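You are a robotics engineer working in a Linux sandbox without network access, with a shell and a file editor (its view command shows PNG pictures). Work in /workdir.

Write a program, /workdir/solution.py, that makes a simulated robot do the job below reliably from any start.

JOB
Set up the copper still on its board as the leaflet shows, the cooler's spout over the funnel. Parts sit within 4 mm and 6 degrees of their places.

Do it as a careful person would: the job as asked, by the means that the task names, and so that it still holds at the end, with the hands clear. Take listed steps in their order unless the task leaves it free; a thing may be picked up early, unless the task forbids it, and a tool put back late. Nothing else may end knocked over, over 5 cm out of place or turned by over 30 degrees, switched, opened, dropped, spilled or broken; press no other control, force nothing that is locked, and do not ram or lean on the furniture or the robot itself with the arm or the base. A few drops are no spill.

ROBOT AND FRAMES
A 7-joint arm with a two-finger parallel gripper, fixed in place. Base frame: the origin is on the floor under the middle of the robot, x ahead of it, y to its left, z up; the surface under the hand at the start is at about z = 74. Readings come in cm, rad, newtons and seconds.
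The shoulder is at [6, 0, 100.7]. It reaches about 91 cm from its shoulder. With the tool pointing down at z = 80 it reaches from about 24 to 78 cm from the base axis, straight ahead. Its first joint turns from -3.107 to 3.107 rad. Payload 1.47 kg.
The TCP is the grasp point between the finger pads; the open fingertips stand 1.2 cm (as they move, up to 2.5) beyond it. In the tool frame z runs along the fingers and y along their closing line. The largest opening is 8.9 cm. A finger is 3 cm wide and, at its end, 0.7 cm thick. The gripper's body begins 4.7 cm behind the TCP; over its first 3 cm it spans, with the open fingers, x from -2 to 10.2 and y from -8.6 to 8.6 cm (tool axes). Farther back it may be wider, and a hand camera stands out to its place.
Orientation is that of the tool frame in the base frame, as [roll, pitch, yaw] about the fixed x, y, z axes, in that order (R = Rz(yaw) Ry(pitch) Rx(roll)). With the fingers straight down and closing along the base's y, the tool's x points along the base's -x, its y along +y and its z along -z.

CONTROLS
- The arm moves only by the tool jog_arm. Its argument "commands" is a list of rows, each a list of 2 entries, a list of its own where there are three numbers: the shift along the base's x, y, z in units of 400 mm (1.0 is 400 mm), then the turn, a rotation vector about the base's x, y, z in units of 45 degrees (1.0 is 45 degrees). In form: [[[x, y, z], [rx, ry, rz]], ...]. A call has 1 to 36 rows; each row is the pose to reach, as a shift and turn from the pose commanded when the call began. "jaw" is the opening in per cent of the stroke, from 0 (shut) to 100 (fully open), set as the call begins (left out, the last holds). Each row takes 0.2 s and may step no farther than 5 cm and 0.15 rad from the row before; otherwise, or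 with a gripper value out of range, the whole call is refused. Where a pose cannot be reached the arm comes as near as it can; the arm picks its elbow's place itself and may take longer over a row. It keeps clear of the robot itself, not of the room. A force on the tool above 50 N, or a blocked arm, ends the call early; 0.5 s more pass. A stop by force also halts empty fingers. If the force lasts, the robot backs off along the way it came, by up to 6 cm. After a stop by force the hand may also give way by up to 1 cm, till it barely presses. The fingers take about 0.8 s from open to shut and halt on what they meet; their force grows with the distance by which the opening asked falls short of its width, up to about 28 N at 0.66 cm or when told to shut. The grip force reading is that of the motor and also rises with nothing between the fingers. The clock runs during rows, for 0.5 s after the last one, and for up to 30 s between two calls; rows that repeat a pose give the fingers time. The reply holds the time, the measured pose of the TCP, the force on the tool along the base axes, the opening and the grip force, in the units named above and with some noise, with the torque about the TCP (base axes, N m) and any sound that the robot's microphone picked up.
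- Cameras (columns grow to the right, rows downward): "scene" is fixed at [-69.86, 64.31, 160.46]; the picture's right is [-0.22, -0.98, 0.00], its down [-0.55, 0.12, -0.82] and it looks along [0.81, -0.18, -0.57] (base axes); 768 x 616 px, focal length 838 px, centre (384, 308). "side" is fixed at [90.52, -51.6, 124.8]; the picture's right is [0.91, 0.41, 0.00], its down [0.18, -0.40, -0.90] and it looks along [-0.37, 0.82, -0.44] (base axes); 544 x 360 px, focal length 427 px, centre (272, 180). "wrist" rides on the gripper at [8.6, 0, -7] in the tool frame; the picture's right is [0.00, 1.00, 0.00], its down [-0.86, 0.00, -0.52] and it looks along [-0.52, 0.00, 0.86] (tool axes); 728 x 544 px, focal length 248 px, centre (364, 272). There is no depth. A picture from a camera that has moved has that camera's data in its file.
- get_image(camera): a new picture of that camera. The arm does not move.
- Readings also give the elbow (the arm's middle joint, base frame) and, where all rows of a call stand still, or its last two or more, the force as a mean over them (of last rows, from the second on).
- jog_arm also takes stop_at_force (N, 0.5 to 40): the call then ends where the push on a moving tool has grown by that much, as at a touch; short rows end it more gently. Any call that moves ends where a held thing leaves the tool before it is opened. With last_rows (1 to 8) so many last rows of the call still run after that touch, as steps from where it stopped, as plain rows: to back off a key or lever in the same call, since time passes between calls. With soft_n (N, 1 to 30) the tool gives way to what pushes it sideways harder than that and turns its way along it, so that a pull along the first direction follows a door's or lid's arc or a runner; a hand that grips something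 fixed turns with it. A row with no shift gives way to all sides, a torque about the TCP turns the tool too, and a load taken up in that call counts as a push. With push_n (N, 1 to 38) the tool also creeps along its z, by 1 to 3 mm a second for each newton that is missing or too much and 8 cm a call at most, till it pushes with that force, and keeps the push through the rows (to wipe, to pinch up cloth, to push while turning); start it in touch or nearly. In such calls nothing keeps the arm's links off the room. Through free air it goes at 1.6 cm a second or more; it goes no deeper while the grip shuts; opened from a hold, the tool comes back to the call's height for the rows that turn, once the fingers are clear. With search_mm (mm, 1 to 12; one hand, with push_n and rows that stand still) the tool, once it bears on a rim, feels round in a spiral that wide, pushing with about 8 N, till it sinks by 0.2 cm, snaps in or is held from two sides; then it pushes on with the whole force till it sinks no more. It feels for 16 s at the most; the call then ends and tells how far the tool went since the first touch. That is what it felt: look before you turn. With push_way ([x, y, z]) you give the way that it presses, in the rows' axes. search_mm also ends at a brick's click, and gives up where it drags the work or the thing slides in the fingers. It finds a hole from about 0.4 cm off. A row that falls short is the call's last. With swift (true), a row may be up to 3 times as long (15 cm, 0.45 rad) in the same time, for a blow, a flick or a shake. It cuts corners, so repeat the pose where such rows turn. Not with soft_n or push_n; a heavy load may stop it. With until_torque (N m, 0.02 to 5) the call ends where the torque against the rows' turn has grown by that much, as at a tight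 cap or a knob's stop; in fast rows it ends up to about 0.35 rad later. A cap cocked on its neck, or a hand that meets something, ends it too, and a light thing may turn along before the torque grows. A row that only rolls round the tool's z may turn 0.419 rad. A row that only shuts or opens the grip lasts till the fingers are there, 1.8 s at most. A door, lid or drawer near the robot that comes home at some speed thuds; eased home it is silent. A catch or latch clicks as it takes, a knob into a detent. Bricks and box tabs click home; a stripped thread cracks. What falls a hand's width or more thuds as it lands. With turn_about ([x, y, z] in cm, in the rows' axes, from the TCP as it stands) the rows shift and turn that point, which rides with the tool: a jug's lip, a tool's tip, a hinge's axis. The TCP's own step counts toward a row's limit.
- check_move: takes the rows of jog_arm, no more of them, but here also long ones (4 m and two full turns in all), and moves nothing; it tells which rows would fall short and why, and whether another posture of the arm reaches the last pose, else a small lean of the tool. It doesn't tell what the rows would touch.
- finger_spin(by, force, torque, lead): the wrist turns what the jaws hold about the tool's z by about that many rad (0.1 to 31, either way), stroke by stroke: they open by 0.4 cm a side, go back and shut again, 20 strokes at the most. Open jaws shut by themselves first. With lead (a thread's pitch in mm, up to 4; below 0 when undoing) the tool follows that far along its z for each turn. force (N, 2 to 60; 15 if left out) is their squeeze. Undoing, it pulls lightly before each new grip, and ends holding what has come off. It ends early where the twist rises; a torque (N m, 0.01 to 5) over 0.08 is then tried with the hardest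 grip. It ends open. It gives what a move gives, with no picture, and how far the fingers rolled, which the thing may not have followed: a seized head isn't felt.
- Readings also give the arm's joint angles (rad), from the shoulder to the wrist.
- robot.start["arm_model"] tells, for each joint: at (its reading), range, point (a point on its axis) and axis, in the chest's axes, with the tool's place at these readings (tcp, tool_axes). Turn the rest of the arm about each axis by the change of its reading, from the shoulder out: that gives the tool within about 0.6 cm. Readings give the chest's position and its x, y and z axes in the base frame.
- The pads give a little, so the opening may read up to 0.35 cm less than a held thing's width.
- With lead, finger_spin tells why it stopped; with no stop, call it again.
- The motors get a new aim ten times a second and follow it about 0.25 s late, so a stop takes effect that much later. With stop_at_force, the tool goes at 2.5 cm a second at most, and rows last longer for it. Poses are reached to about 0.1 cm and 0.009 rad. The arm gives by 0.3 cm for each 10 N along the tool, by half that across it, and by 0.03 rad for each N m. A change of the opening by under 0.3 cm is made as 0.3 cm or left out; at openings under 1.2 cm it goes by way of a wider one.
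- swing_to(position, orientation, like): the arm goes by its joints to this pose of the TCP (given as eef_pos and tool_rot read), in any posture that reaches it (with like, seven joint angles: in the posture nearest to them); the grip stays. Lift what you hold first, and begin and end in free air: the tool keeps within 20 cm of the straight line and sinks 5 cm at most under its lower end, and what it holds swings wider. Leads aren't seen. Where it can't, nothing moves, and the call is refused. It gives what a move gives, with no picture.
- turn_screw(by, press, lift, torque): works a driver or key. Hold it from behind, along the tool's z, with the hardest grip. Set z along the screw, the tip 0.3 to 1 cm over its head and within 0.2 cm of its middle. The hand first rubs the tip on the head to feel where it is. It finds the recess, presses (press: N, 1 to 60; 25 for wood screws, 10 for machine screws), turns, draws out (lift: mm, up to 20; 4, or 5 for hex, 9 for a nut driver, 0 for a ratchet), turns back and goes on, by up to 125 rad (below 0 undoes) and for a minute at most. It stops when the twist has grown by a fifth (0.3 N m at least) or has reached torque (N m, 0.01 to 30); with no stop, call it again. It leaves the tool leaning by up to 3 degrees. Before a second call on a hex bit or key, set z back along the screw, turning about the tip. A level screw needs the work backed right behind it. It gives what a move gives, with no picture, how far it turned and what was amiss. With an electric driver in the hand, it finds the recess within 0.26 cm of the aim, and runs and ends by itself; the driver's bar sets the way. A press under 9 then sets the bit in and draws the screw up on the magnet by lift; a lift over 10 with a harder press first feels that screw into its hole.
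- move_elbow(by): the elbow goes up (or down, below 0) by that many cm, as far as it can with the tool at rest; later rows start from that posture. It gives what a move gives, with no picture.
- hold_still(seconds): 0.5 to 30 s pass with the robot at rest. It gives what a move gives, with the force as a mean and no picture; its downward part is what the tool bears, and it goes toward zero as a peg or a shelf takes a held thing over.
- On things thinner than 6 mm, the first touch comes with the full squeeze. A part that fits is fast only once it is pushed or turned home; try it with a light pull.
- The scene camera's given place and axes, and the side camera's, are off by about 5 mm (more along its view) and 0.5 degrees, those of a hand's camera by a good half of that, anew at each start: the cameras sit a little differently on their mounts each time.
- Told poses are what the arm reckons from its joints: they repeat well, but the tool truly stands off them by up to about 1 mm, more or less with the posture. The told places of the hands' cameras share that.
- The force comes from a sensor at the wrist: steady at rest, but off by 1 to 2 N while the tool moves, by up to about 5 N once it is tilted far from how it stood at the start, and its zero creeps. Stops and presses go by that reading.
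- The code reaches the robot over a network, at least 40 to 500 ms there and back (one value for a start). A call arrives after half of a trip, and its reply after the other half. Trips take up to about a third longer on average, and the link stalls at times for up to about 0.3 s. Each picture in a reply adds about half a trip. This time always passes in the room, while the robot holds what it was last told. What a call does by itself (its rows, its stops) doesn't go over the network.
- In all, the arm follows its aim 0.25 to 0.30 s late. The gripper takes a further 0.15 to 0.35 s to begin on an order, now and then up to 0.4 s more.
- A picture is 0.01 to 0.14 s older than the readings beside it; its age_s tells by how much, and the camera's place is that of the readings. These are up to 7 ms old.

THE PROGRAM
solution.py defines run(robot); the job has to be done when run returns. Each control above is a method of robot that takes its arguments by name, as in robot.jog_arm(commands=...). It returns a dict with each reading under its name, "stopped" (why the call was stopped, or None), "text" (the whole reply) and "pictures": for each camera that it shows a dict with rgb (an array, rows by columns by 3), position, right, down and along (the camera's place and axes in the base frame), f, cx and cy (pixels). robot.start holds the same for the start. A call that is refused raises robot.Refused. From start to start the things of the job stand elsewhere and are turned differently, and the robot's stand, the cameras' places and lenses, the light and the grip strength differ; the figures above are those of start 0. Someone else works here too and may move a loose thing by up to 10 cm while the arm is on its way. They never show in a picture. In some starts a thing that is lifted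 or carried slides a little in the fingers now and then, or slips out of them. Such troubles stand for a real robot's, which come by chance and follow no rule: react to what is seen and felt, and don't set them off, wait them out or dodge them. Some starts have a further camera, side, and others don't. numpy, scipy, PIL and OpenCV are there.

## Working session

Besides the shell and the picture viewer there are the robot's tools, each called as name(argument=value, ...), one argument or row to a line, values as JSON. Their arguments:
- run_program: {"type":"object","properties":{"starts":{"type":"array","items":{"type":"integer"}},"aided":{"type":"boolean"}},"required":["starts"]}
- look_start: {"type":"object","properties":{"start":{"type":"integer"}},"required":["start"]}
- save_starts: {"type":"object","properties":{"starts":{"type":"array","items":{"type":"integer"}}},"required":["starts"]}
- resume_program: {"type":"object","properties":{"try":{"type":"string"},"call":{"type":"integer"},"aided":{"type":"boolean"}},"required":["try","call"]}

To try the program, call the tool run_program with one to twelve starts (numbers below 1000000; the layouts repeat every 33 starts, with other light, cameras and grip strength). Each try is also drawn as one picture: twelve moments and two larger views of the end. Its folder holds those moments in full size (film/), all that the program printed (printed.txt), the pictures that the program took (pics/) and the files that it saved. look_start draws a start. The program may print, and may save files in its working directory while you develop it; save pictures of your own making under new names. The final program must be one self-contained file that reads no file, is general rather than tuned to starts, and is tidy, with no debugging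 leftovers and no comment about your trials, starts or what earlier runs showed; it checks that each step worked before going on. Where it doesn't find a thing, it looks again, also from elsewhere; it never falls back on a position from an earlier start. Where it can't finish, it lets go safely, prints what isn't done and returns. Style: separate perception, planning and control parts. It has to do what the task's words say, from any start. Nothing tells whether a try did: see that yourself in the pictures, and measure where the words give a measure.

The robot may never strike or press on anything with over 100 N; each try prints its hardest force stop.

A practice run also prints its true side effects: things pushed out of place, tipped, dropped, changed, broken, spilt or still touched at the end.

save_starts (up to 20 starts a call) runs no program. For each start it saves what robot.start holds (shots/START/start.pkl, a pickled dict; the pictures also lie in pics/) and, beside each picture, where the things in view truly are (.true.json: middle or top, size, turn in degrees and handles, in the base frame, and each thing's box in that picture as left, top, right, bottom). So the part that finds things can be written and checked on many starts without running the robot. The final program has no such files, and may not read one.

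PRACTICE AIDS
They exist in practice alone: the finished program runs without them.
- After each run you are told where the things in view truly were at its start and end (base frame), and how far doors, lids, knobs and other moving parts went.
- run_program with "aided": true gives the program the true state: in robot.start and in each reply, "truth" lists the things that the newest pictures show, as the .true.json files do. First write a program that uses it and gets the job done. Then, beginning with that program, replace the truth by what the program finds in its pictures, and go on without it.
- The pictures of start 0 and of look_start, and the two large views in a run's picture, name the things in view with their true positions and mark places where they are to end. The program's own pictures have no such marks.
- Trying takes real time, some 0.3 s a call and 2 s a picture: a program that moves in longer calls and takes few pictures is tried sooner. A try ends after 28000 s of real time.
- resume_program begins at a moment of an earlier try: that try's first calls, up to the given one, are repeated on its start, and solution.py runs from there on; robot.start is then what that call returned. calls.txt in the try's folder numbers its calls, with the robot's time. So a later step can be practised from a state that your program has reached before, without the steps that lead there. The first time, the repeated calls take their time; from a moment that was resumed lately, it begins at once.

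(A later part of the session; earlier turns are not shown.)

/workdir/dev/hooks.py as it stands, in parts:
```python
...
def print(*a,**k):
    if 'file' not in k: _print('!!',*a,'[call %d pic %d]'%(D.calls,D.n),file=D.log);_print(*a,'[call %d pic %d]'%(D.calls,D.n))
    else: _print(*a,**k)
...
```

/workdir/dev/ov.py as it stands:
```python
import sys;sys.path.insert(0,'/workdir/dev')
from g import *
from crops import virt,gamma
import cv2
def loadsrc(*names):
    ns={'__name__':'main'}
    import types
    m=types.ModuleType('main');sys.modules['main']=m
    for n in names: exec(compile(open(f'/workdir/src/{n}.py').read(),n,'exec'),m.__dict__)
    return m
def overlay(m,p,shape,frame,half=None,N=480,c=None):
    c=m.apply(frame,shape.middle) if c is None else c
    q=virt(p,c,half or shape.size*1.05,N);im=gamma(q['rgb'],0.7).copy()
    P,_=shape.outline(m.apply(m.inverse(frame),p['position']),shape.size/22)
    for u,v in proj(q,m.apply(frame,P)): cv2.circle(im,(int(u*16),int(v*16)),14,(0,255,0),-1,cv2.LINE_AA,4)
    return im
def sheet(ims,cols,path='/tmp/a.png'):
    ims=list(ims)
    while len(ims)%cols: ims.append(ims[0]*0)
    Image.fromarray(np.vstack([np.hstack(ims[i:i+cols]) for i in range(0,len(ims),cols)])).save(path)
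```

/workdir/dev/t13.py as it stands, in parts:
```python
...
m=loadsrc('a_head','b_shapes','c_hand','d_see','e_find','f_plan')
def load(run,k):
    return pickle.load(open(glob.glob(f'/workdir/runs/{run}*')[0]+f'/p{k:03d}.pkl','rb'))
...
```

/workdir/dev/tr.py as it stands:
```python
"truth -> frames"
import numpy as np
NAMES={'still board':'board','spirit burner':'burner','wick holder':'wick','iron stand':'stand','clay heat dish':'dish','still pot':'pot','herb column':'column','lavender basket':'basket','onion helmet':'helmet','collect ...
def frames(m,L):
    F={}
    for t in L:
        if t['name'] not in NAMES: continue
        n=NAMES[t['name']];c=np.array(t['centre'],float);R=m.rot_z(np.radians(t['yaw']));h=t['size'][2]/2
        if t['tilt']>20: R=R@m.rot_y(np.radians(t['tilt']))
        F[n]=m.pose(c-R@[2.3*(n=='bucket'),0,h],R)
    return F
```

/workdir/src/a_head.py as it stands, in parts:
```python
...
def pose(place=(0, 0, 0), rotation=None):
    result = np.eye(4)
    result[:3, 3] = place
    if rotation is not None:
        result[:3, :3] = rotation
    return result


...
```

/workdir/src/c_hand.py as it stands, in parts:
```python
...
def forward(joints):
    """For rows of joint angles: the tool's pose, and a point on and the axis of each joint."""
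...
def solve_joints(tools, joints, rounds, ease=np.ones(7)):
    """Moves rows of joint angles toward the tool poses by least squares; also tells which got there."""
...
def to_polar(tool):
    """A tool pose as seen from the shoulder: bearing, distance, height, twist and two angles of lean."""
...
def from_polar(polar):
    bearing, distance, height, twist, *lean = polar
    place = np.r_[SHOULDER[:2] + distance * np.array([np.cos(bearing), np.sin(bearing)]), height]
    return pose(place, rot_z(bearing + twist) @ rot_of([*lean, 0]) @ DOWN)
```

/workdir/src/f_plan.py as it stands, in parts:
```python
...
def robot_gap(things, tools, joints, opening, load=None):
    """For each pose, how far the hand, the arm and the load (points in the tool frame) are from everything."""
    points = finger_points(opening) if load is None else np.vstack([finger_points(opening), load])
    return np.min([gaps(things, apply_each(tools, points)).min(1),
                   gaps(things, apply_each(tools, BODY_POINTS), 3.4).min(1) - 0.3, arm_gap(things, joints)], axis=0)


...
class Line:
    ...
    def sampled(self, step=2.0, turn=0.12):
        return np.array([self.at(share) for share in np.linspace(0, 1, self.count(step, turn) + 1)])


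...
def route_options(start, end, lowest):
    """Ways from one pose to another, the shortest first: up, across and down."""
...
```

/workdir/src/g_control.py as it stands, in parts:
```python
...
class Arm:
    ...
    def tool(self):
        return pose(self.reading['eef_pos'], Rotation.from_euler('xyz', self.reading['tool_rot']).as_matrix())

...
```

```bash
cd /workdir; sed -n 1,140p runs/026_start224/log.txt | cut -c1-220
```

```text
  call 2 swing_to {} -> [ 55.88  -4.27 106.99] F [-0.1 -0.1  0.1] open 8.88 0.0  q [-0.06 -0.22 -0.03  2.12 -0.01  0.85  0.01]
 [pic 0 call 4 10s]
 [pic 1 call 6 13s]
 [pic 2 call 8 17s]
  call 9 swing_to {} -> [ 32.98 -50.15 104.05] F [0.1 0.2 0.5] open 8.88 0.0  q [-0.78 -0.06 -0.29  2.11 -0.04  0.53  0.04]
  call 10 swing_to {} -> [ 32.94 -50.17 104.05] F [-0.3 -0.1  0.2] open 8.88 0.0  q [-1.04 -0.05 -0.03  2.11 -0.02  0.53  0.01]
 [pic 3 call 12 21s]
 [pic 4 call 14 24s]
 [pic 5 call 16 31s]
  call 17 swing_to {} -> [ 43.37   6.43 101.94] F [0.1 0.2 0.1] open 8.88 0.1  q [ 0.01 -0.6   0.14  2.53  0.12  0.88 -0.1 ]
  call 18 swing_to {} -> [ 43.39   6.49 102.02] F [-0.4  0.2  0.1] open 8.88 0.1  q [ 0.16 -0.59  0.01  2.53  0.01  0.87 -0.01]
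 [pic 6 call 20 37s]
  call 21 swing_to {} -> [ 48.55 -22.21  96.97] F [-0.4  0.   0.3] open 8.88 0.0  q [-0.07  0.07 -0.46  1.96  0.13  1.17 -2.01]
  call 22 swing_to {} -> [ 48.56 -22.19  96.98] F [ 0.1 -0.2  0.2] open 8.88 0.0  q [-0.3   0.06 -0.22  1.96  0.11  1.16 -2.  ]
  call 23 swing_to {} -> [ 48.56 -22.19  96.97] F [ 0.2 -0.3  0.2] open 8.88 0.0  q [-0.3   0.06 -0.22  1.96  0.12  1.16 -2.  ]
 [pic 7 call 25 47s]
  _sight board sc 0.69 sup 0.49 n 2109  err [0.07 0.05 0.  ] lean 0.0/0 dyaw -0.1 at [ 58.47 -27.95  74.  ] 20s
  _sight leaflet sc 0.71 sup 0.52 n 281   at [ 76.88 -55.84  74.  ] 5s
  _sight pedestal sc 0.78 sup 0.56 n 351  err [-0.06  0.42 -0.  ] lean 0.0/0 at [ 65.94 -62.18  74.  ] 2s
  _sight dish sc 0.74 sup 0.55 n 500  err [-0.18  0.14 -0.01] lean 0.0/0 at [38.72 20.54 73.99] 1s
  _sight pot sc 0.95 sup 0.79 n 576  err [ 0.11  0.04 -0.  ] lean 0.0/0 at [37.21 -8.86 74.  ] 10s
  _sight bucket sc 0.98 sup 0.75 n 458  err [ 0.06 -0.07  0.01] lean 0.0/0 dyaw -1.0 at [ 49.08 -57.29  74.01] 4s
  _sight stand sc 0.88 sup 0.75 n 1439  err [ 0.13 -0.    0.04] lean 0.0/0 dyaw -0.0 at [61.53  6.4  74.04] 10s
  _sight cradle sc 0.84 sup 0.69 n 304   at [ 47.39 -71.09  74.4 ] 7s
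  _sight pipe sc 0.90 sup 0.69 n 256  err [ 0.09 -0.19 -0.04] lean 0.0/0 dyaw -0.3 at [ 47.29 -71.19  74.41] 3s
  _sight helmet sc 0.80 sup 0.61 n 266  err [ 0.1  -0.08  0.01] lean 0.0/0 at [ 42.9  -45.38  74.01] 10s
  _sight coil sc 0.83 sup 0.69 n 288  err [ 0.09 -0.15  0.01] lean 0.0/0 at [ 34.39 -57.25  74.01] 4s
  _sight column sc 0.90 sup 0.69 n 507  err [ 0.11 -0.05 -0.  ] lean 0.0/0 at [ 44.21 -24.35  74.  ] 5s
  _sight burner sc 0.74 sup 0.50 n 230  err [0.09 0.14 0.  ] lean 0.0/0 at [44.49  1.54 74.  ] 3s
  _sight basket sc 0.80 sup 0.61 n 384  err [ 0.15 -0.07 -0.  ] lean 0.0/0 at [ 45.05 -36.27  74.  ] 3s
  _sight flask sc 0.72 sup 0.57 n 331  err [ 0.14 -0.04  0.  ] lean 0.0/0 at [ 30.64 -44.94  74.  ] 3s
  _sight rack sc 1.07 sup 0.90 n 436   at [ 32.81 -24.05  74.  ] 8s
  _sight funnel sc 0.93 sup 0.75 n 274  err [ 0.04 -0.01  0.  ] lean 0.0/0 at [ 34.64 -37.91  74.  ] 3s
  _sight thermometer sc 0.78 sup 0.58 n 244  err [ 0.06 -0.    0.05] lean 0.0/0 at [ 36.96 -25.3   74.  ] 3s
  _sight wick sc 0.68 sup 0.48 n 170  err [-0.07 -0.03 -0.05] lean 0.0/9 at [ 29.73 -18.23  74.  ] 66s
  follow board sc 1.01 sup 0.80 n 2132 moved [ 0.02 -0.01 -0.02] 0.0deg err [ 0.08 -0.1  -0.02] lean 0.0/0 dyaw 0.1
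  follow leaflet sc 1.05 sup 0.84 n 271 moved [-0.01  0.    0.02] 0.0deg 
  follow pedestal sc 1.06 sup 0.80 n 329 moved [-0.    0.01  0.01] 0.0deg err [ 0.1  -0.08  0.01] lean 0.0/0
  follow dish sc 1.01 sup 0.80 n 521 moved [ 0.01 -0.01  0.01] 0.0deg err [0.14 0.02 0.  ] lean 0.0/0
  follow pot sc 0.94 sup 0.78 n 576 moved [-0.  0. -0.] 0.0deg err [ 0.12  0.03 -0.  ] lean 0.0/0
  follow bucket sc 0.98 sup 0.75 n 459 moved [ 0.  0. -0.] 0.2deg err [ 0.07 -0.04  0.01] lean 0.0/0 dyaw -0.9
  follow stand sc 0.90 sup 0.76 n 1437 moved [-0. -0.  0.] 0.0deg err [ 0.12 -0.01  0.04] lean 0.0/0 dyaw -0.1
  follow cradle sc 0.90 sup 0.73 n 284 moved [-0.01 -0.   -0.01] 0.1deg 
  follow pipe sc 0.95 sup 0.74 n 255 moved [-0.    0.01  0.01] 0.0deg err [ 0.11 -0.17 -0.02] lean 0.0/0 dyaw -0.2
  follow helmet sc 0.81 sup 0.61 n 262 moved [0.02 0.01 0.01] 0.0deg err [ 0.11 -0.07  0.01] lean 0.0/0
  follow coil sc 0.84 sup 0.70 n 287 moved [0.   0.01 0.01] 0.0deg err [ 0.09 -0.14  0.01] lean 0.0/0
  follow column sc 0.90 sup 0.69 n 507 moved [-0.01  0.   -0.  ] 0.0deg err [ 0.11 -0.05 -0.  ] lean 0.0/0
  follow burner sc 0.75 sup 0.52 n 230 moved [ 0.02 -0.01  0.  ] 0.0deg err [0.06 0.18 0.01] lean 0.0/0
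  follow basket sc 0.80 sup 0.61 n 384 moved [-0.01 -0.01 -0.  ] 0.0deg err [ 0.14 -0.07 -0.  ] lean 0.0/0
  follow flask sc 0.75 sup 0.58 n 326 moved [ 0.02 -0.01 -0.  ] 0.0deg err [ 0.14 -0.04  0.  ] lean 0.0/0
  follow rack sc 1.09 sup 0.91 n 429 moved [-0. -0. -0.] 0.0deg 
  follow funnel sc 0.93 sup 0.76 n 274 moved [-0.   -0.02  0.  ] 0.0deg err [ 0.04 -0.01  0.  ] lean 0.0/0
  follow thermometer sc 0.76 sup 0.55 n 244 moved [-0. -0.  0.] 0.0deg err [0.04 0.   0.05] lean 0.0/0
  follow wick sc 0.69 sup 0.50 n 170 moved [0.01 0.01 0.  ] 0.0deg err [-0.07 -0.03 -0.05] lean 0.0/9
mount [ 0.12 -0.4  -0.67] [-0.17  0.38 -0.05] missing []
== burner call 25 279s tilt 0 [ 0.04 38.47 77.42 -0.57  0.   -0.  ] [-0.29 55.32 79.02 -0.03  0.   -0.  ] q3 -0.2
  call 26 jog_arm {'jaw': 83.3} -> [44.45  1.61 84.48] F [0.1 0.  0.2] open 7.39 0.1  q [ 0.04 -0.08 -0.    2.52 -0.01  0.7   0.57]
 [pic 8 call 27 313s]
  follow burner sc 0.94 sup 0.73 n 132 moved [-0.01 -0.11 -0.  ] 0.0deg err [0.03 0.08 0.  ] lean 0.0/0
  call 28 jog_arm {'stop_at_force': 4.0} -> [44.49  1.46 77.36] F [-0.2  0.1  0.3] open 7.39 0.0 
  call 29 jog_arm {'jaw': 0.0} -> [44.5   1.46 77.39] F [-0.2 -0.1  0.2] open 5.02 26.2  q [ 0.04  0.12 -0.    2.56 -0.    0.47  0.56]
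 [pic 9 call 32 336s]
  in_hand burner sc 0.78 sup 0.78 n 153 moved [-0.12  0.08 -0.13] 0.1deg err [-0.05 -0.   -0.06] lean 0.2/0
  settle board sc 0.86 sup 0.86 n 285 moved [ 0.04 -0.04 -0.  ] 0.0deg err [ 0.1  -0.13 -0.  ] lean 0.0/0 dyaw 0.2
  call 33 jog_arm {'stop_at_force': 3.0} -> [ 59.21 -15.66  79.28] F [-0.5  0.2 -0.7] open 5.02 25.7 stopped in row 12: the force on the tool changed by as much 
  touch short 0.20 [-0.07  0.08  0.2 ]
  call 34 jog_arm {'jaw': 83.3} -> [ 59.23 -15.68  79.38] F [-0.1  0.2 -0.1] open 7.39 0.2  q [-0.22  0.51 -0.08  1.88  0.07  0.75 -0.02]
 [pic 10 call 36 349s]
  at_seat burner sc 0.78 sup 0.56 n 132 moved [ 0.02 -0.05 -0.  ] 0.0deg err [ 0.07 -0.01 -0.  ] lean 0.0/0
  PLACED burner misfit 0.14 [-0.03 -0.04 -0.  ] TRUE [ 0.09 -0.05  0.  ] 0
== wick call 36 360s tilt 0 [-0.68 29.14 78.3  -2.47  0.    0.  ] [-0.29 56.32 82.7  -0.02  0.   -0.  ] q3 -0.1
  call 37 jog_arm {'jaw': 51.8} -> [ 28.7  -18.21  85.25] F [-0.2  0.   0.1] open 4.59 0.0  q [-0.67 -0.44 -0.02  2.82 -0.    0.76  2.47]
 [pic 11 call 38 377s]
  follow wick sc 0.63 sup 0.48 n 82 moved [-0.08 -0.03 -0.  ] 0.0deg err [-0.16 -0.07 -0.05] lean 0.0/9
  call 39 jog_arm {'stop_at_force': 4.0} -> [ 28.65 -18.32  78.28] F [ 0.   0.3 -0.1] open 4.59 0.0 
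  call 40 jog_arm {'jaw': 0.0} -> [ 28.64 -18.31  78.29] F [-0.1  0.4  0.1] open 2.21 26.1  q [-0.67 -0.19 -0.01  2.88 -0.01  0.45  2.48]
 [pic 12 call 43 401s]
  in_hand wick sc 0.56 sup 0.56 n 73 moved [-0.67  0.21 -0.1 ] 9.1deg err [-0.2  -0.   -0.18] lean 9.1/9
  settle burner sc 0.67 sup 0.67 n 119 moved [-0.01  0.    0.  ] 0.0deg err [ 0.06 -0.01 -0.  ] lean 0.0/0
 [pic 13 call 45 407s]
  in_hand wick sc 0.32 sup 0.32 n 78 moved [-0.02 -0.01 -0.  ] 0.0deg err [ 0.23 -0.16 -0.  ] lean 9.0/1
!! Setback: the wick does not hang as it should. [call 45 pic 14]
  call 46 jog_arm {'jaw': 0.0} -> [ 59.94 -15.91  86.37] F [ 0.4 -0.1 -0.3] open 2.21 25.9  q [-0.43  0.33  0.15  1.99 -0.08  0.67  0.08]
 [pic 14 call 48 417s]
  in_hand wick sc 0.60 sup 0.60 n 73 moved [-0.66  0.03 -0.18] 9.5deg err [-0.07 -0.02 -0.13] lean 0.4/1
  call 49 jog_arm {'stop_at_force': 3.0} -> [46.98  4.04 78.4 ] F [-0.2 -0.1  0.2] open 2.21 25.8 stopped in row 22: the force on the tool changed by as much 
  touch short -0.17 [ 0.05  0.05 -0.17]
  call 50 jog_arm {'jaw': 51.8} -> [46.98  4.04 78.4 ] F [-0.1  0.1 -0.1] open 4.55 0.0  q [-0.21  0.11  0.29  2.6  -0.2   0.27  0.26]
 [pic 15 call 52 431s]
  at_seat wick sc 0.72 sup 0.52 n 77 moved [0.14 0.04 0.  ] 0.0deg err [ 0.09 -0.    0.05] lean 0.0/0
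  PLACED wick misfit 0.54 [-19.09 -13.87  -4.4 ] TRUE [-18.91 -13.96  -4.45] 0
 [pic 16 call 54 437s]
 [pic 17 call 56 442s]
 [pic 18 call 58 449s]
== wick call 58 456s tilt 0 [ 0.1  40.4  78.3  -0.63  0.   -0.  ] [-0.29 55.31 82.7  -0.02  0.   -0.  ] q3 -0.0
  call 59 jog_arm {'jaw': 51.8} -> [46.12  4.1  85.27] F [0.  0.4 0.4] open 4.55 0.0  q [-0.05 -0.04  0.15  2.44  0.02  0.74  0.62]
 [pic 19 call 60 465s]
  follow wick sc 0.91 sup 0.69 n 85 moved [0.04 0.   0.  ] 0.0deg err [0.13 0.   0.05] lean 0.0/0
  call 61 jog_arm {'stop_at_force': 4.0} -> [46.29  4.08 78.28] F [ 0.1  0.3 -0.1] open 4.55 0.1 
  call 62 jog_arm {'jaw': 0.0} -> [46.3   4.08 78.28] F [0.1 0.3 0.1] open 2.21 25.9  q [-0.04  0.14  0.14  2.49 -0.04  0.51  0.66]
 [pic 20 call 65 479s]
  in_hand wick sc 0.54 sup 0.54 n 81 moved [-0.02  0.02 -0.01] 0.1deg err [ 0.04 -0.   -0.06] lean 0.1/1
  settle burner sc 0.61 sup 0.61 n 129 moved [ 0.01 -0.02 -0.  ] 0.0deg err [ 0.07 -0.03 -0.  ] lean 0.0/0
  call 66 jog_arm {'stop_at_force': 3.0} -> [ 59.16 -15.67  82.69] F [0.  0.5 0.2] open 2.21 26.2 stopped in row 19: the force on the tool changed by as much 
  touch short -0.00 [ 0.01 -0.   -0.  ]
  call 67 jog_arm {'jaw': 51.8} -> [ 59.15 -15.67  82.69] F [ 0.   0.3 -0.1] open 4.55 0.0  q [-0.29  0.45  0.01  1.87 -0.01  0.83  0.03]
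 [pic 21 call 69 490s]
  at_seat wick sc 0.79 sup 0.61 n 79 moved [-0.01  0.07  0.  ] 0.0deg err [0.07 0.03 0.05] lean 0.0/0
  PLACED wick misfit 0.16 [-0.08 -0.04  0.  ] TRUE [ 0.09 -0.05 -0.05] 0
== stand call 69 491s tilt 3 [ 0.19 57.25 82.14 -0.33 -0.04 -0.  ] [-0.22 57.94 83.7  -0.62 -0.04 -0.  ] q3 0.0
  call 70 jog_arm {'jaw': 48.4} -> [62.24 11.33 89.15] F [0.  0.3 0.1] open 4.29 0.0  q [ 0.09  0.43  0.15  1.7  -0.12  1.04  0.42]
 [pic 22 call 71 497s]
  follow stand sc 0.77 sup 0.82 n 787 moved [-0.04 -0.06 -0.03] 0.2deg err [ 0.09 -0.07  0.01] lean 0.0/0 dyaw -0.3
  call 72 jog_arm {'stop_at_force': 4.0} -> [62.15 10.94 82.09] F [ 0.1  0.1 -0.3] open 4.29 0.0 
  call 73 jog_arm {'jaw': 0.0} -> [62.14 10.94 82.09] F [ 0.   0.1 -0.3] open 0.0 19.4  q [ 0.09  0.52  0.13  1.77 -0.14  0.88  0.44]
  call 74 jog_arm {'jaw': 48.4} -> [62.14 10.94 82.09] F [ 0.   0.1 -0.3] open 4.22 0.0  q [ 0.09  0.52  0.13  1.77 -0.14  0.88  0.44]
!! Setback: the fingers missed the stand. [call 75 pic 23]
 [pic 23 call 77 510s]
 [pic 24 call 79 514s]
 [pic 25 call 81 519s]
  at_seat stand sc -0.08 sup 0.19 n 1046 moved [-0.1   0.22  0.01] 7.6deg err [ -0.49 -15.73   1.61] lean 0.0/0 dyaw -30.2
  _sight stand sc 0.70 sup 0.70 n 1161  err [ 0.06 -0.05 -0.  ] lean 0.0/0 dyaw -0.6 at [59.56  0.25 74.  ] 22s
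== stand call 81 554s tilt 3 [ 0.09 54.64 82.1  -0.27 -0.04 -0.  ] [-0.22 57.94 83.7  -0.62 -0.04 -0.  ] q3 -0.0
  call 82 jog_arm {'jaw': 48.4} -> [60.44  5.16 89.06] F [-0.2 -0.2 -0.2] open 4.22 0.0  q [-0.02  0.34  0.14  1.83 -0.11  0.99  0.36]
 [pic 26 call 83 574s]
  follow stand sc 0.76 sup 0.81 n 782 moved [-0.03  0.02 -0.02] 0.2deg err [ 0.04 -0.03 -0.02] lean 0.0/0 dyaw -0.4
  call 84 jog_arm {'stop_at_force': 4.0} -> [60.45  4.87 82.09] F [ 0.  -0.3  0.2] open 4.22 0.0 
  call 85 jog_arm {'jaw': 0.0} -> [60.47  4.89 82.11] F [-0.9 -0.2 -0.2] open 1.82 25.7  q [-0.05  0.45  0.17  1.89 -0.16  0.83  0.4 ]
 [pic 27 call 88 588s]
  in_hand stand sc 0.77 sup 0.77 n 874 moved [ 0.05 -0.03 -0.01] 0.4deg err [0.04 0.   0.03] lean 0.4/0 dyaw 0.4
  settle board sc 0.75 sup 0.75 n 268 moved [ 0.01  0.06 -0.  ] 0.1deg err [ 0.11 -0.07 -0.01] lean 0.0/0 dyaw 0.3
  call 89 jog_arm {'stop_at_force': 3.0} -> [ 62.57 -12.41  83.73] F [-0.7 -0.3 -2.4] open 1.82 25.2 stopped in row 32: the force on the tool changed by as much 
  touch short 0.04 [-0.02  0.03  0.04]
  call 90 jog_arm {'jaw': 48.4} -> [ 62.57 -12.42  83.73] F [-0.3  0.3 -0.1] open 4.36 0.1  q [-0.19  0.52 -0.02  1.71 -0.04  0.94  0.66]
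 [pic 28 call 92 608s]
  at_seat stand sc 0.52 sup 0.67 n 780 moved [0.04 0.   0.  ] 0.0deg err [ 0.12  0.05 -0.  ] lean 0.0/0 dyaw 0.3
  PLACED stand misfit 0.10 [-0.03  0.03  0.  ] TRUE [ 0.09 -0.05 -0.  ] 0
== dish call 92 617s tilt 27 [ 0.55 45.28 77.51  1.54  0.47  0.  ] [-0.38 58.71 86.32  0.6   0.47 -0.  ] q3 -0.0
  call 93 jog_arm {'jaw': 23.1} -> [47.39 25.29 83.71] F [-0.2  0.5 -0.3] open 2.05 0.0  q [ 0.1   0.66  0.57  1.59 -0.28  1.47 -1.35]
 [pic 29 call 94 627s]
```

```bash
cd /workdir; cat dev/show.py; cat dev/t18.py; cat dev/t19.py; grep -n '!!\|==\|PLACED' runs/026_start22[34]/log.txt runs/026_start233/log.txt | cut -c15-200
```

```text
"usage: show.py RUN pic[:name[:half]] ...  (name -> zoom + overlay of believed pose)"
import sys;sys.path.insert(0,'/workdir/dev')
from ov import *
import tr
m=loadsrc('a_head','b_shapes','c_hand','d_see','e_find')
def load(run,k):
    run=run if '/' in run else glob.glob(f'/workdir/runs/{run}*')[0]
    p=pickle.load(open(f'{run}/p{k:03d}.pkl','rb'));p['rgb']=cv2.imdecode(p['rgb'],1);return p
def picture(p,err=None):
    mt=m.Mount(p['nominal'] if 'nominal' in p else m.inverse(m.pose(p['tcp'],p['R']))@m.camera_pose(p));mt.error=p['mount'] if err is None else err
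    return m.Picture(p,mt,m.pose(p['tcp'],p['R']) if p['rgb'].shape[0]==544 else None,p['opening'])
def zoom(P,name,fr,half=None,N=420,others=()):
    sh=m.SHAPES[name];c=m.apply(fr,sh.middle);uv=P.project(c[None])[0]
    h=(half or sh.size*1.15)*P.focal/((c-P.eye)@P.frame[:3,2]);s=N/2/h
    A=np.array([[s,0,N/2-s*uv[0]],[0,s,N/2-s*uv[1]]])
    im=gamma(cv2.warpAffine(P.rgb,A,(N,N),flags=cv2.INTER_CUBIC),.7).copy()
    pts,nr=m.visible_edges(P,sh,fr,others);off,st=m.match_edges(P,pts,nr,2)
    for (u,v),o,t in zip(P.project(pts)@A[:,:2].T+A[:,2],off,st): cv2.circle(im,(int(u*16),int(v*16)),17,(0,255,0) if t>.3 and abs(o)<1 else (255,0,255),-1,cv2.LINE_AA,4)
    return im
if __name__=='__main__':
    ims=[]
    for a in sys.argv[2:]:
        a=a.split(':');p=load(sys.argv[1],int(a[0]));P=picture(p)
        if len(a)==1: im=np.zeros((420,420,3),np.uint8);im[:314]=gamma(cv2.resize(P.rgb,(420,314),interpolation=cv2.INTER_AREA),.8)
        else:
            n=a[1].rstrip('!')
            if a[1].endswith('!'): fr=m.shifted(tr.frames(m,p['truth'])[n],[0,0,0])
            else:
                try: fr=load(sys.argv[1],int(a[0])+1)['things'][n]
                except FileNotFoundError: fr=p['things'][n]
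            im=zoom(P,n,fr,float(a[2]) if len(a)>2 else None)
        cv2.putText(im,':'.join(a),(4,412),0,.5,(255,255,0));ims.append(im)
    sheet(ims,min(4,len(ims)))
from t17 import *
for a in sys.argv[1:]:
    run,k,part=a.split(':');p=load(run,int(k));W=p['things'];print(a,W[part][:3,3],chain(W,m.STEP_OF[part],p['bench'],*m.poised_over(part,W)),flush=True)
from t17 import *
import cProfile,pstats
if ':' in sys.argv[1]:
    run,k,part=sys.argv[1].split(':');p=load(run,int(k));W=p['things'];bench=p['bench'];st=m.STEP_OF[part]
else: s,W,st,bench,on=case(int(sys.argv[1]),sys.argv[2],int(sys.argv[3]))
part=st.part;tool,q=m.poised_over(part,W);t=time.time()
H=m.holders_of(st,W);print('%.0fs'%(time.time()-t),[(h.grip.width,np.round(np.array(h.grip.band).mean(0),1),np.degrees(h.grip.tilts).round()) for h in H])
for rest in m.ways_to_rest(part,W[part]):
    print('rest',round(np.degrees(m.lean_of(rest))))
    for g in list(m.aside_poses(part,W,bench,rest))[:5]:
        o=[]
        for h in H:
            t=time.time();n=len(list(m.islice(m.transfer_options(h.aside(g),W),12)));t1=time.time();tr=m.plan_transfer(h.aside(g),W,tool,q,12);o.append('%d %s %.1f/%.1f'%(n,tr is not None,t1-t,time.time()-t1))
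        print('  ',g[:3,3],o,flush=True)
223/log.txt:49:== burner call 16 236s tilt 0 [ 1.81 60.29 77.41  0.02  0.   -0.  ] [ 1.49 56.2  78.94  0.11  0.    0.  ] q3 0.2
223/log.txt:63:  PLACED burner misfit 0.12 [-0.04  0.02 -0.  ] TRUE [-0.    0.02  0.  ] 0
223/log.txt:64:== wick call 27 317s tilt 0 [ 1.7  59.09 78.3   0.66 -0.   -0.  ] [ 1.49 56.22 82.65  0.11 -0.    0.  ] q3 0.1
223/log.txt:78:  PLACED wick misfit 0.12 [-0.05  0.08 -0.  ] TRUE [ 0.    0.12 -0.05] 0
223/log.txt:79:== stand call 38 374s tilt 3 [ 1.63 68.67 82.07 -0.83  0.04  0.  ] [ 1.42 53.4  83.65 -0.61  0.04  0.  ] q3 0.1
223/log.txt:93:  PLACED stand misfit 0.15 [-0.02 -0.03  0.04] TRUE [-0.   -0.08 -0.  ] 0
223/log.txt:94:== dish call 49 442s tilt 27 [ 1.9  67.66 77.51 -0.07  0.47 -0.  ] [ 1.39 58.73 86.27  0.47  0.47  0.  ] q3 0.0
223/log.txt:111:  PLACED dish misfit 0.25 [-0.06 -0.05  0.06] TRUE [-0.01 -0.18 -0.  ] 0
223/log.txt:112:== pot call 63 498s tilt 0 [ 1.63 36.3  83.33 -0.06  0.    0.  ] [ 1.49 56.13 93.05  0.11 -0.    0.  ] q3 0.3
223/log.txt:129:  PLACED pot misfit 0.16 [0.03 0.06 0.01] TRUE [-0.    0.02 -0.  ] 0
223/log.txt:131:== column call 77 542s tilt 0 [ 1.24 44.98 79.53  0.07  0.   -0.  ] [ 1.49 56.19 96.47  0.11 -0.    0.  ] q3 0.2
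223/log.txt:145:  PLACED column misfit 0.20 [ 0.04 -0.03  0.02] TRUE [ 0.1  -0.08  0.  ] 0
223/log.txt:146:== basket call 88 578s tilt 10 [ 1.41 70.34 80.9   0.68 -0.   -0.17] [ 1.49 56.31 99.46  0.11 -0.   -0.17] q3 0.2
223/log.txt:160:  PLACED basket misfit 0.04 [0.04 0.01 0.  ] TRUE [-0.   -0.08 -0.  ] 0
223/log.txt:161:== helmet call 99 616s tilt 0 [ 0.75 51.47 82.45  0.03 -0.    0.  ] [  1.49  56.14 103.99   0.11  -0.     0.  ] q3 0.3
223/log.txt:175:  PLACED helmet misfit 0.26 [-0.01 -0.02  0.  ] TRUE [-0.   -0.08 -0.  ] 0
223/log.txt:176:== flask call 110 672s tilt 0 [ 0.9  43.58 80.74 -0.12 -0.    0.  ] [ 1.05 65.46 82.29  0.03 -0.    0.  ] q3 0.3
223/log.txt:190:  PLACED flask misfit 0.53 [ 0.01  0.06 -0.01] TRUE [0.   0.13 0.  ] 0
223/log.txt:191:== funnel call 121 737s tilt 0 [ 1.01 49.35 77.99  0.04 -0.   -0.  ] [ 1.05 65.42 83.66  0.03 -0.    0.  ] q3 0.1
223/log.txt:205:  PLACED funnel misfit 0.09 [ 0.02 -0.11  0.01] TRUE [ 0.    0.03 -0.  ] 0
223/log.txt:206:== pedestal call 132 813s tilt 30 [ 0.96 80.61 82.72  0.08  0.   -0.52] [ 1.17 61.39 84.3  -0.1  -0.   -0.52] q3 0.1
223/log.txt:220:  PLACED pedestal misfit 0.15 [-0.01 -0.06  0.  ] TRUE [0.   0.08 0.  ] 0
223/log.txt:221:== bucket call 143 869s tilt 5 [ 0.89 66.23 82.92  0.15 -0.08 -0.  ] [ 1.24 61.94 93.08 -0.17 -0.08  0.  ] q3 0.1
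223/log.txt:241:  PLACED bucket misfit 0.14 [ 0.01 -0.02  0.05] TRUE [ 0.1 -0.   0. ] 0
223/log.txt:244:== coil call 164 974s tilt 0 [ 0.63 61.44 86.   -0.1  -0.   -0.  ] [ 1.17 61.41 97.26 -0.09 -0.    0.  ] q3 -0.0
223/log.txt:258:  PLACED coil misfit 0.24 [ 0.1  -0.08  0.  ] TRUE [ 0.1   0.08 -0.  ] 0
223/log.txt:259:== pipe call 175 1043s tilt 18 [ 0.67 76.63 84.78  0.86 -0.26 -0.18] [  1.33  57.73 106.05   1.81  -0.26  -0.18] q3 0.3
223/log.txt:274:  PLACED pipe misfit 0.21 [ 0.11 -0.06 -0.  ] TRUE [ 0.15 -0.05  0.05] 0
223/log.txt:278:== thermometer call 189 1103s tilt 0 [ 1.09 39.99 78.55 -0.04  0.   -0.  ] [  1.49  56.19 109.27   0.11   0.     0.  ] q3 0.2
223/log.txt:292:  PLACED thermometer misfit 0.11 [ 0.1  -0.12  0.  ] TRUE [ 0.1  -0.08  0.  ] 0
223/log.txt:296:!! The still is set up. [call 206 pic 58]
223/log.txt:297:!! real 1169s [call 206 pic 58]
224/log.txt:56:== burner call 25 279s tilt 0 [ 0.04 38.47 77.42 -0.57  0.   -0.  ] [-0.29 55.32 79.02 -0.03  0.   -0.  ] q3 -0.2
224/log.txt:70:  PLACED burner misfit 0.14 [-0.03 -0.04 -0.  ] TRUE [ 0.09 -0.05  0.  ] 0
224/log.txt:71:== wick call 36 360s tilt 0 [-0.68 29.14 78.3  -2.47  0.    0.  ] [-0.29 56.32 82.7  -0.02  0.   -0.  ] q3 -0.1
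224/log.txt:82:!! Setback: the wick does not hang as it should. [call 45 pic 14]
224/log.txt:91:  PLACED wick misfit 0.54 [-19.09 -13.87  -4.4 ] TRUE [-18.91 -13.96  -4.45] 0
224/log.txt:95:== wick call 58 456s tilt 0 [ 0.1  40.4  78.3  -0.63  0.   -0.  ] [-0.29 55.31 82.7  -0.02  0.   -0.  ] q3 -0.0
224/log.txt:109:  PLACED wick misfit 0.16 [-0.08 -0.04  0.  ] TRUE [ 0.09 -0.05 -0.05] 0
224/log.txt:110:== stand call 69 491s tilt 3 [ 0.19 57.25 82.14 -0.33 -0.04 -0.  ] [-0.22 57.94 83.7  -0.62 -0.04 -0.  ] q3 0.0
224/log.txt:117:!! Setback: the fingers missed the stand. [call 75 pic 23]
224/log.txt:123:== stand call 81 554s tilt 3 [ 0.09 54.64 82.1  -0.27 -0.04 -0.  ] [-0.22 57.94 83.7  -0.62 -0.04 -0.  ] q3 -0.0
224/log.txt:137:  PLACED stand misfit 0.10 [-0.03  0.03  0.  ] TRUE [ 0.09 -0.05 -0.  ] 0
224/log.txt:138:== dish call 92 617s tilt 27 [ 0.55 45.28 77.51  1.54  0.47  0.  ] [-0.38 58.71 86.32  0.6   0.47 -0.  ] q3 -0.0
224/log.txt:155:  PLACED dish misfit 0.22 [-0.12 -0.04  0.02] TRUE [-0.01 -0.06 -0.  ] 0
224/log.txt:156:== pot call 106 681s tilt 0 [-0.28 32.46 83.3   0.02  0.   -0.  ] [-0.29 55.33 93.1  -0.02  0.   -0.  ] q3 0.2
224/log.txt:170:  PLACED pot misfit 0.14 [ 0.04  0.03 -0.  ] TRUE [ 0.08  0.05 -0.  ] 0
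224/log.txt:171:== column call 117 737s tilt 0 [-0.57 45.32 79.52  0.04  0.    0.  ] [-0.29 55.38 96.52 -0.02  0.   -0.  ] q3 0.3
224/log.txt:185:  PLACED column misfit 0.19 [-0.01  0.07  0.  ] TRUE [0.08 0.05 0.  ] 0
224/log.txt:186:== basket call 128 807s tilt 10 [-0.75 53.49 80.91 -0.04  0.   -0.17] [-0.29 55.61 99.5  -0.02  0.   -0.17] q3 0.3
224/log.txt:200:  PLACED basket misfit 0.08 [-0.05  0.06  0.  ] TRUE [-0.02  0.04 -0.  ] 0
224/log.txt:201:== helmet call 139 863s tilt 0 [-0.89 58.48 82.45  0.1  -0.    0.  ] [ -0.28  55.4  104.04  -0.02   0.    -0.  ] q3 0.2
224/log.txt:215:  PLACED helmet misfit 0.15 [-0.11  0.09 -0.  ] TRUE [-0.02  0.14 -0.  ] 0
224/log.txt:216:== flask call 150 922s tilt 0 [-1.07 51.23 80.74  0.28 -0.    0.  ] [-0.7  67.78 82.34 -0.13  0.   -0.  ] q3 0.2
224/log.txt:234:  PLACED flask misfit 0.20 [0.07 0.03 0.  ] TRUE [0.12 0.03 0.  ] 0
224/log.txt:235:== funnel call 167 994s tilt 0 [-0.92 47.5  78.   -0.12 -0.    0.  ] [-0.7  67.81 83.69  0.13  0.   -0.  ] q3 0.1
224/log.txt:250:  PLACED funnel misfit 0.05 [0.07 0.05 0.01] TRUE [ 0.11  0.13 -0.  ] 0
224/log.txt:251:== pedestal call 178 1044s tilt 45 [-0.81 86.57 82.92  0.02  0.   -0.79] [-0.59 62.55 84.53  0.02  0.   -0.79] q3 0.0
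224/log.txt:265:  PLACED pedestal misfit 0.07 [0.01 0.02 0.02] TRUE [0.01 0.07 0.  ] 0
224/log.txt:266:== bucket call 189 1089s tilt 5 [-0.87 69.56 82.93  0.47 -0.08 -0.  ] [-0.52 61.76 93.12  0.21 -0.08 -0.  ] q3 0.1
224/log.txt:285:  PLACED bucket misfit 0.12 [-0.05  0.01 -0.  ] TRUE [0.01 0.05 0.  ] 0
224/log.txt:286:== coil call 206 1149s tilt 0 [-1.11 63.9  86.    0.06  0.   -0.  ] [-0.59 62.8  97.29  0.02  0.   -0.  ] q3 0.3
224/log.txt:300:  PLACED coil misfit 0.17 [-0.16  0.03  0.  ] TRUE [-0.09  0.06 -0.  ] 0
224/log.txt:301:== pipe call 217 1195s tilt 31 [-1.04 82.23 85.01  0.97 -0.51 -0.19] [ -0.44  57.86 106.3    1.89  -0.51  -0.19] q3 0.2
224/log.txt:316:  PLACED pipe misfit 0.14 [-0.11  0.09 -0.  ] TRUE [-0.06  0.05  0.05] 0
224/log.txt:320:== thermometer call 231 1243s tilt 0 [-0.68 40.35 77.81  0.68 -0.    0.  ] [ -0.29  55.8  108.55  -1.07   0.    -0.  ] q3 -0.0
224/log.txt:334:  PLACED thermometer misfit 0.12 [-0.09  0.26  0.  ] TRUE [-0.02  0.14  0.  ] 0
224/log.txt:338:!! The still is set up. [call 248 pic 74]
224/log.txt:339:!! real 1306s [call 248 pic 74]
233/log.txt:51:== burner call 20 233s tilt 0 [ 0.51 43.21 77.41 -0.77 -0.   -0.  ] [ 0.58 60.68 79.03 -0.03  0.   -0.  ] q3 -0.0
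233/log.txt:65:  PLACED burner misfit 0.43 [ 0.05  0.16 -0.  ] TRUE [0.06 0.29 0.  ] 0
233/log.txt:66:== wick call 31 314s tilt 0 [ 0.51 33.   78.3  -1.03  0.    0.  ] [ 0.58 60.84 82.69 -0.03  0.   -0.  ] q3 0.0
233/log.txt:80:  PLACED wick misfit 0.03 [ 0.04  0.14 -0.  ] TRUE [-0.02  0.22 -0.05] 0
233/log.txt:81:== stand call 42 366s tilt 10 [ 0.79 73.92 82.09 -0.47  0.05 -0.17] [ 0.51 58.27 83.69 -0.49  0.05 -0.17] q3 -0.0
233/log.txt:95:  PLACED stand misfit 0.12 [ 0.04  0.03 -0.01] TRUE [ 0.05  0.15 -0.  ] 0
233/log.txt:96:== dish call 53 433s tilt 27 [ 1.19 49.88 77.52  1.43  0.47 -0.  ] [ 0.48 62.54 86.32  0.34  0.47 -0.  ] q3 -0.2
233/log.txt:110:  PLACED dish misfit 0.12 [ 0.04  0.03 -0.01] TRUE [ 0.05  0.15 -0.  ] 0
233/log.txt:111:== pot call 65 482s tilt 0 [ 0.8  42.67 83.32 -0.02  0.   -0.  ] [ 0.58 60.69 93.1  -0.03 -0.   -0.  ] q3 0.1
233/log.txt:125:  PLACED pot misfit 0.16 [ 0.02  0.06 -0.01] TRUE [ 0.05  0.15 -0.  ] 0
233/log.txt:126:== column call 76 516s tilt 0 [ 0.37 48.75 79.53 -0.11  0.   -0.  ] [ 0.58 60.75 96.52 -0.03 -0.   -0.  ] q3 0.0
233/log.txt:140:  PLACED column misfit 0.14 [ 0.08  0.06 -0.  ] TRUE [0.05 0.15 0.  ] 0
233/log.txt:141:== basket call 87 552s tilt 10 [ 0.23 52.66 80.91  0.03 -0.   -0.17] [ 0.58 60.97 99.5  -0.03 -0.   -0.17] q3 0.0
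233/log.txt:155:  PLACED basket misfit 0.18 [-0.01  0.07 -0.  ] TRUE [ 0.05  0.15 -0.  ] 0
233/log.txt:156:== helmet call 98 587s tilt 0 [ 0.01 58.76 82.45 -0.01 -0.    0.  ] [  0.58  60.77 104.04  -0.03  -0.    -0.  ] q3 0.0
233/log.txt:170:  PLACED helmet misfit 0.14 [ 0.05  0.1  -0.  ] TRUE [ 0.05  0.15 -0.  ] 0
233/log.txt:171:== flask call 109 624s tilt 10 [-0.11 53.98 80.87  0.11  0.   -0.17] [ 0.19 72.3  82.46  0.1   0.   -0.17] q3 0.0
233/log.txt:190:  PLACED flask misfit 0.12 [ 0.03 -0.04  0.  ] TRUE [ 0.   -0.12  0.  ] 0
233/log.txt:191:== funnel call 127 692s tilt 10 [ 0.05 44.02 77.78 -0.84 -0.   -0.17] [ 0.19 73.04 83.46  0.1  -0.   -0.17] q3 0.3
233/log.txt:206:  PLACED funnel misfit 0.18 [0.1 0.  0. ] TRUE [ 0.08 -0.06 -0.  ] 0
233/log.txt:207:== pedestal call 138 765s tilt 38 [ 0.02 85.4  82.84 -0.02 -0.   -0.66] [ 0.3  67.77 84.43 -0.01 -0.   -0.66] q3 0.2
233/log.txt:221:  PLACED pedestal misfit 0.19 [ 0.06  0.05 -0.02] TRUE [0.08 0.04 0.  ] 0
233/log.txt:222:== bucket call 149 826s tilt 5 [ 0.02 68.5  82.93  0.61 -0.08  0.  ] [ 0.36 65.89 93.1   0.46 -0.08 -0.  ] q3 0.1
233/log.txt:242:  PLACED bucket misfit 0.15 [ 0.06  0.01 -0.01] TRUE [ 0.04 -0.04  0.  ] 0
233/log.txt:243:== coil call 167 906s tilt 10 [-0.24 62.13 85.98 -0.02  0.   -0.17] [ 0.3  67.71 97.26 -0.01 -0.   -0.17] q3 0.1
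233/log.txt:257:  PLACED coil misfit 0.13 [0.08 0.03 0.01] TRUE [ 0.   -0.03 -0.  ] 0
233/log.txt:258:== pipe call 178 978s tilt 31 [-0.15 82.23 85.01  0.87 -0.51 -0.19] [  0.44  63.22 106.29   1.88  -0.51  -0.19] q3 0.0
233/log.txt:273:  PLACED pipe misfit 0.12 [ 0.07  0.1  -0.  ] TRUE [-0.    0.17  0.05] 0
233/log.txt:277:== thermometer call 192 1039s tilt 10 [ 0.25 38.59 78.93  0.01 -0.   -0.17] [  0.58  60.58 109.27  -0.03  -0.    -0.17] q3 0.0
233/log.txt:291:  PLACED thermometer misfit 0.10 [0.14 0.15 0.  ] TRUE [0.13 0.22 0.  ] 0
233/log.txt:294:!! The still is set up. [call 208 pic 61]
233/log.txt:295:!! real 1106s [call 208 pic 61]
```

```bash
cd /workdir/dev; head -20 t17.py; cat > t21.py <<'EOF'
from t17 import *
p=load('026_start222',27);W=p['things'];tool=m.pose(p['tcp'],p['R']);q=p['q'];print(q,m.to_polar(tool))
print(m.forward(q[None])[0][0]-tool)
goal=m.from_polar([0,40,110,0,0,0])
for k,legs in enumerate(m.route_options(tool,goal,m.FREE_HEIGHT)):
    tools=np.vstack([l.sampled() for l in legs]);j=q[None];bad=None
    for i,t in enumerate(tools):
        j2,r=m.solve_joints(t[None],j,12)
        if not r[0] or np.abs(j2-j).max()>.5: bad=(i,r,j2);break
        j=j2
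    print(k,m.to_polar(legs[0].end),bad)
    if k>8:break
EOF
OMP_NUM_THREADS=1 python3 t21.py
```

```text
"lying planner benchmark: t17.py seed0 seed1 [parts]; realistic spots along the carry"
from t13 import *
from tr import frames
def scene(s):
    F=frames(m,truth(s).values());F['cradle']=F['pipe'].copy()
    for n in F:
        if m.lean_of(F[n])>0.1: F[n]=m.pose([*F[n][:2,3],74])
    feet=[m.apply(f,m.SHAPES[n].skin(1.0)[0]) for n,f in F.items()]
    return F,m.outline_of(np.vstack([p[p[:,2]<75] for p in feet]))
def case(seed,part,k):
    rng=np.random.default_rng([seed,k,sum(map(ord,part))]);s=int(rng.integers(33));W0,bench=scene(s);st=m.STEP_OF[part]
    if part not in W0: return None
    W=m.built_before(st,W0);sh=m.SHAPES[part];rest=m.rests_of(part)[k];seat=(W0['board']@m.pose(st.place))[:3,3]
    for _ in range(400):
        a=rng.uniform(0,.9);c=W0[part][:3,3]*(1-a)+seat*a+np.r_[rng.normal(0,4,2),0];c[2]=74
        g=m.pose(rotation=m.rot_z(rng.uniform(0,7)))@rest;g=m.shifted(g,c-m.apply(g,sh.middle)*[1,1,0]);pts=m.apply(g,sh.skin(.6)[0])
        low=pts[pts[:,2]<74.4];on=m.over('board',W,low)
        if on.all(): g=m.shifted(g,[0,0,1.56]);pts=pts+[0,0,1.56]
        elif on.any(): continue
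        o=m.without(W,part);d=min(m.SHAPES[n].distance(m.apply(m.inverse(f),pts[pts[:,2]>pts[:,2].min()+.25])).min() for n,f in o.items())
[-0.33  1.21  0.22  0.38  0.15  2.06 -0.93] [-0.14 58.58 89.56  0.91  0.61 -0.  ]
[[-0.    0.   -0.   -0.02]
 [ 0.   -0.   -0.   -0.03]
 [-0.    0.   -0.    0.01]
 [ 0.    0.    0.    0.  ]]
0 [-0.14 56.   91.    0.91  0.61 -0.  ] (1, array([False]), array([[-0.29,  1.24,  0.04,  0.38,  0.3 ,  2.14, -0.95]]))
1 [-0.14 58.58 91.    0.91  0.61 -0.  ] (1, array([False]), array([[-0.34,  1.18,  0.25,  0.4 ,  0.12,  2.07, -0.91]]))
2 [-0.14 56.   94.    0.91  0.61 -0.  ] (1, array([False]), array([[-0.31,  1.21,  0.15,  0.38,  0.21,  2.12, -0.93]]))
3 [-0.14 58.58 91.    0.91  0.61 -0.  ] (1, array([False]), array([[-0.34,  1.18,  0.25,  0.4 ,  0.12,  2.07, -0.91]]))
4 [-0.14 58.58 94.    0.91  0.61 -0.  ] (1, array([False]), array([[-0.34,  1.18,  0.25,  0.4 ,  0.12,  2.07, -0.91]]))
5 [-0.14 56.   97.    0.91  0.61 -0.  ] (1, array([False]), array([[-0.32,  1.19,  0.19,  0.38,  0.17,  2.1 , -0.92]]))
6 [-0.14 58.58 94.    0.91  0.61 -0.  ] (1, array([False]), array([[-0.34,  1.18,  0.25,  0.4 ,  0.12,  2.07, -0.91]]))
7 [ -0.14  46.   100.     0.91   0.61  -0.  ] (1, array([False]), array([[-0.29,  1.23,  0.04,  0.38,  0.31,  2.15, -0.95]]))
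8 [-0.14 46.   97.    0.91  0.61 -0.  ] (1, array([False]), array([[-0.28,  1.24, -0.02,  0.38,  0.35,  2.15, -0.96]]))
9 [ -0.14  46.   103.     0.91   0.61  -0.  ] (1, array([False]), array([[-0.3 ,  1.23,  0.07,  0.38,  0.27,  2.14, -0.94]]))
```

```bash
cd /workdir/dev; cat > t21.py <<'EOF'
from t17 import *
p=load('026_start222',27);W=p['things'];tool=m.pose(p['tcp'],p['R']);q=p['q'];print(q,m.to_polar(tool))
print(m.forward(q[None])[1][0][5], m.robot_gap(W,tool[None],q[None],2.05))
goal=m.from_polar([0.4,33,90,0,0,0])
for k,legs in enumerate(m.route_options(tool,goal,m.FREE_HEIGHT)):
    tools=np.vstack([l.sampled() for l in legs]);j=q[None];bad=None
    for i,t in enumerate(tools):
        j2,r=m.solve_joints(t[None],j,12)
        if not r[0] or np.abs(j2-j).max()>.5: bad=(i,r,j2);break
        j=j2
    if m.to_polar(legs[0].end)[1]<50: print(k,m.to_polar(legs[0].end),bad)
EOF
OMP_NUM_THREADS=1 python3 t21.py; sed -n 1,200p /workdir/runs/026_start222/log.txt | grep -n "==\|!!" | cut -c1-200
```

```text
[-0.33  1.21  0.22  0.38  0.15  2.06 -0.93] [-0.14 58.58 89.56  0.91  0.61 -0.  ]
[ 67.01 -18.11 113.33] [3.]
2 [-0.14 46.   91.    0.91  0.61 -0.  ] (1, array([False]), array([[-0.27,  1.26, -0.12,  0.38,  0.44,  2.16, -0.98]]))
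5 [-0.14 46.   94.    0.91  0.61 -0.  ] (1, array([False]), array([[-0.27,  1.25, -0.1 ,  0.38,  0.42,  2.16, -0.97]]))
8 [-0.14 46.   97.    0.91  0.61 -0.  ] (1, array([False]), array([[-0.28,  1.24, -0.02,  0.38,  0.35,  2.15, -0.96]]))
13 [ -0.14  46.   100.     0.91   0.61  -0.  ] (1, array([False]), array([[-0.29,  1.23,  0.04,  0.38,  0.31,  2.15, -0.95]]))
18 [ -0.14  46.   103.     0.91   0.61  -0.  ] (1, array([False]), array([[-0.3 ,  1.23,  0.07,  0.38,  0.27,  2.14, -0.94]]))
24 [ -0.14  46.   106.     0.91   0.61  -0.  ] (1, array([False]), array([[-0.3 ,  1.22,  0.1 ,  0.38,  0.25,  2.13, -0.94]]))
29 [ -0.14  46.   109.     0.91   0.61  -0.  ] (1, array([False]), array([[-0.31,  1.21,  0.12,  0.38,  0.23,  2.13, -0.93]]))
33 [ -0.14  46.   112.     0.91   0.61  -0.  ] (1, array([False]), array([[-0.31,  1.21,  0.14,  0.38,  0.22,  2.12, -0.93]]))
38 [ -0.14  46.   115.     0.91   0.61  -0.  ] (1, array([False]), array([[-0.31,  1.2 ,  0.16,  0.38,  0.2 ,  2.12, -0.93]]))
43 [ -0.14  46.   118.     0.91   0.61  -0.  ] (1, array([False]), array([[-0.32,  1.2 ,  0.17,  0.38,  0.19,  2.11, -0.92]]))
48 [ -0.14  46.   121.     0.91   0.61  -0.  ] (1, array([False]), array([[-0.32,  1.2 ,  0.18,  0.38,  0.19,  2.11, -0.92]]))
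53 [ -0.14  46.   124.     0.91   0.61  -0.  ] (1, array([False]), array([[-0.32,  1.19,  0.19,  0.38,  0.18,  2.11, -0.92]]))
72:== burner call 44 437s tilt 0 [ 0.05 35.88 77.41 -0.05  0.    0.  ] [-0.04 51.82 78.97  0.   -0.    0.  ] q3 0.0
87:== wick call 55 479s tilt 0 [ 0.02 26.36 78.3   1.55  0.   -0.  ] [-0.04 52.91 82.65  0.01 -0.    0.  ] q3 -0.2
102:== stand call 66 516s tilt 3 [ 0.18 65.75 82.11 -0.31  0.04  0.  ] [-0.1  48.62 83.66 -0.71  0.04 -0.  ] q3 -0.3
119:== dish call 79 567s tilt 27 [ 0.5  58.6  77.5   0.54  0.47  0.  ] [-0.11 56.59 86.28  0.87  0.47  0.  ] q3 -0.1
139:!! NO PLAN pot [35.87 14.57 74.  ] 0.0 [call 93 pic 27]
141:!! real 741s [call 94 pic 28]
```

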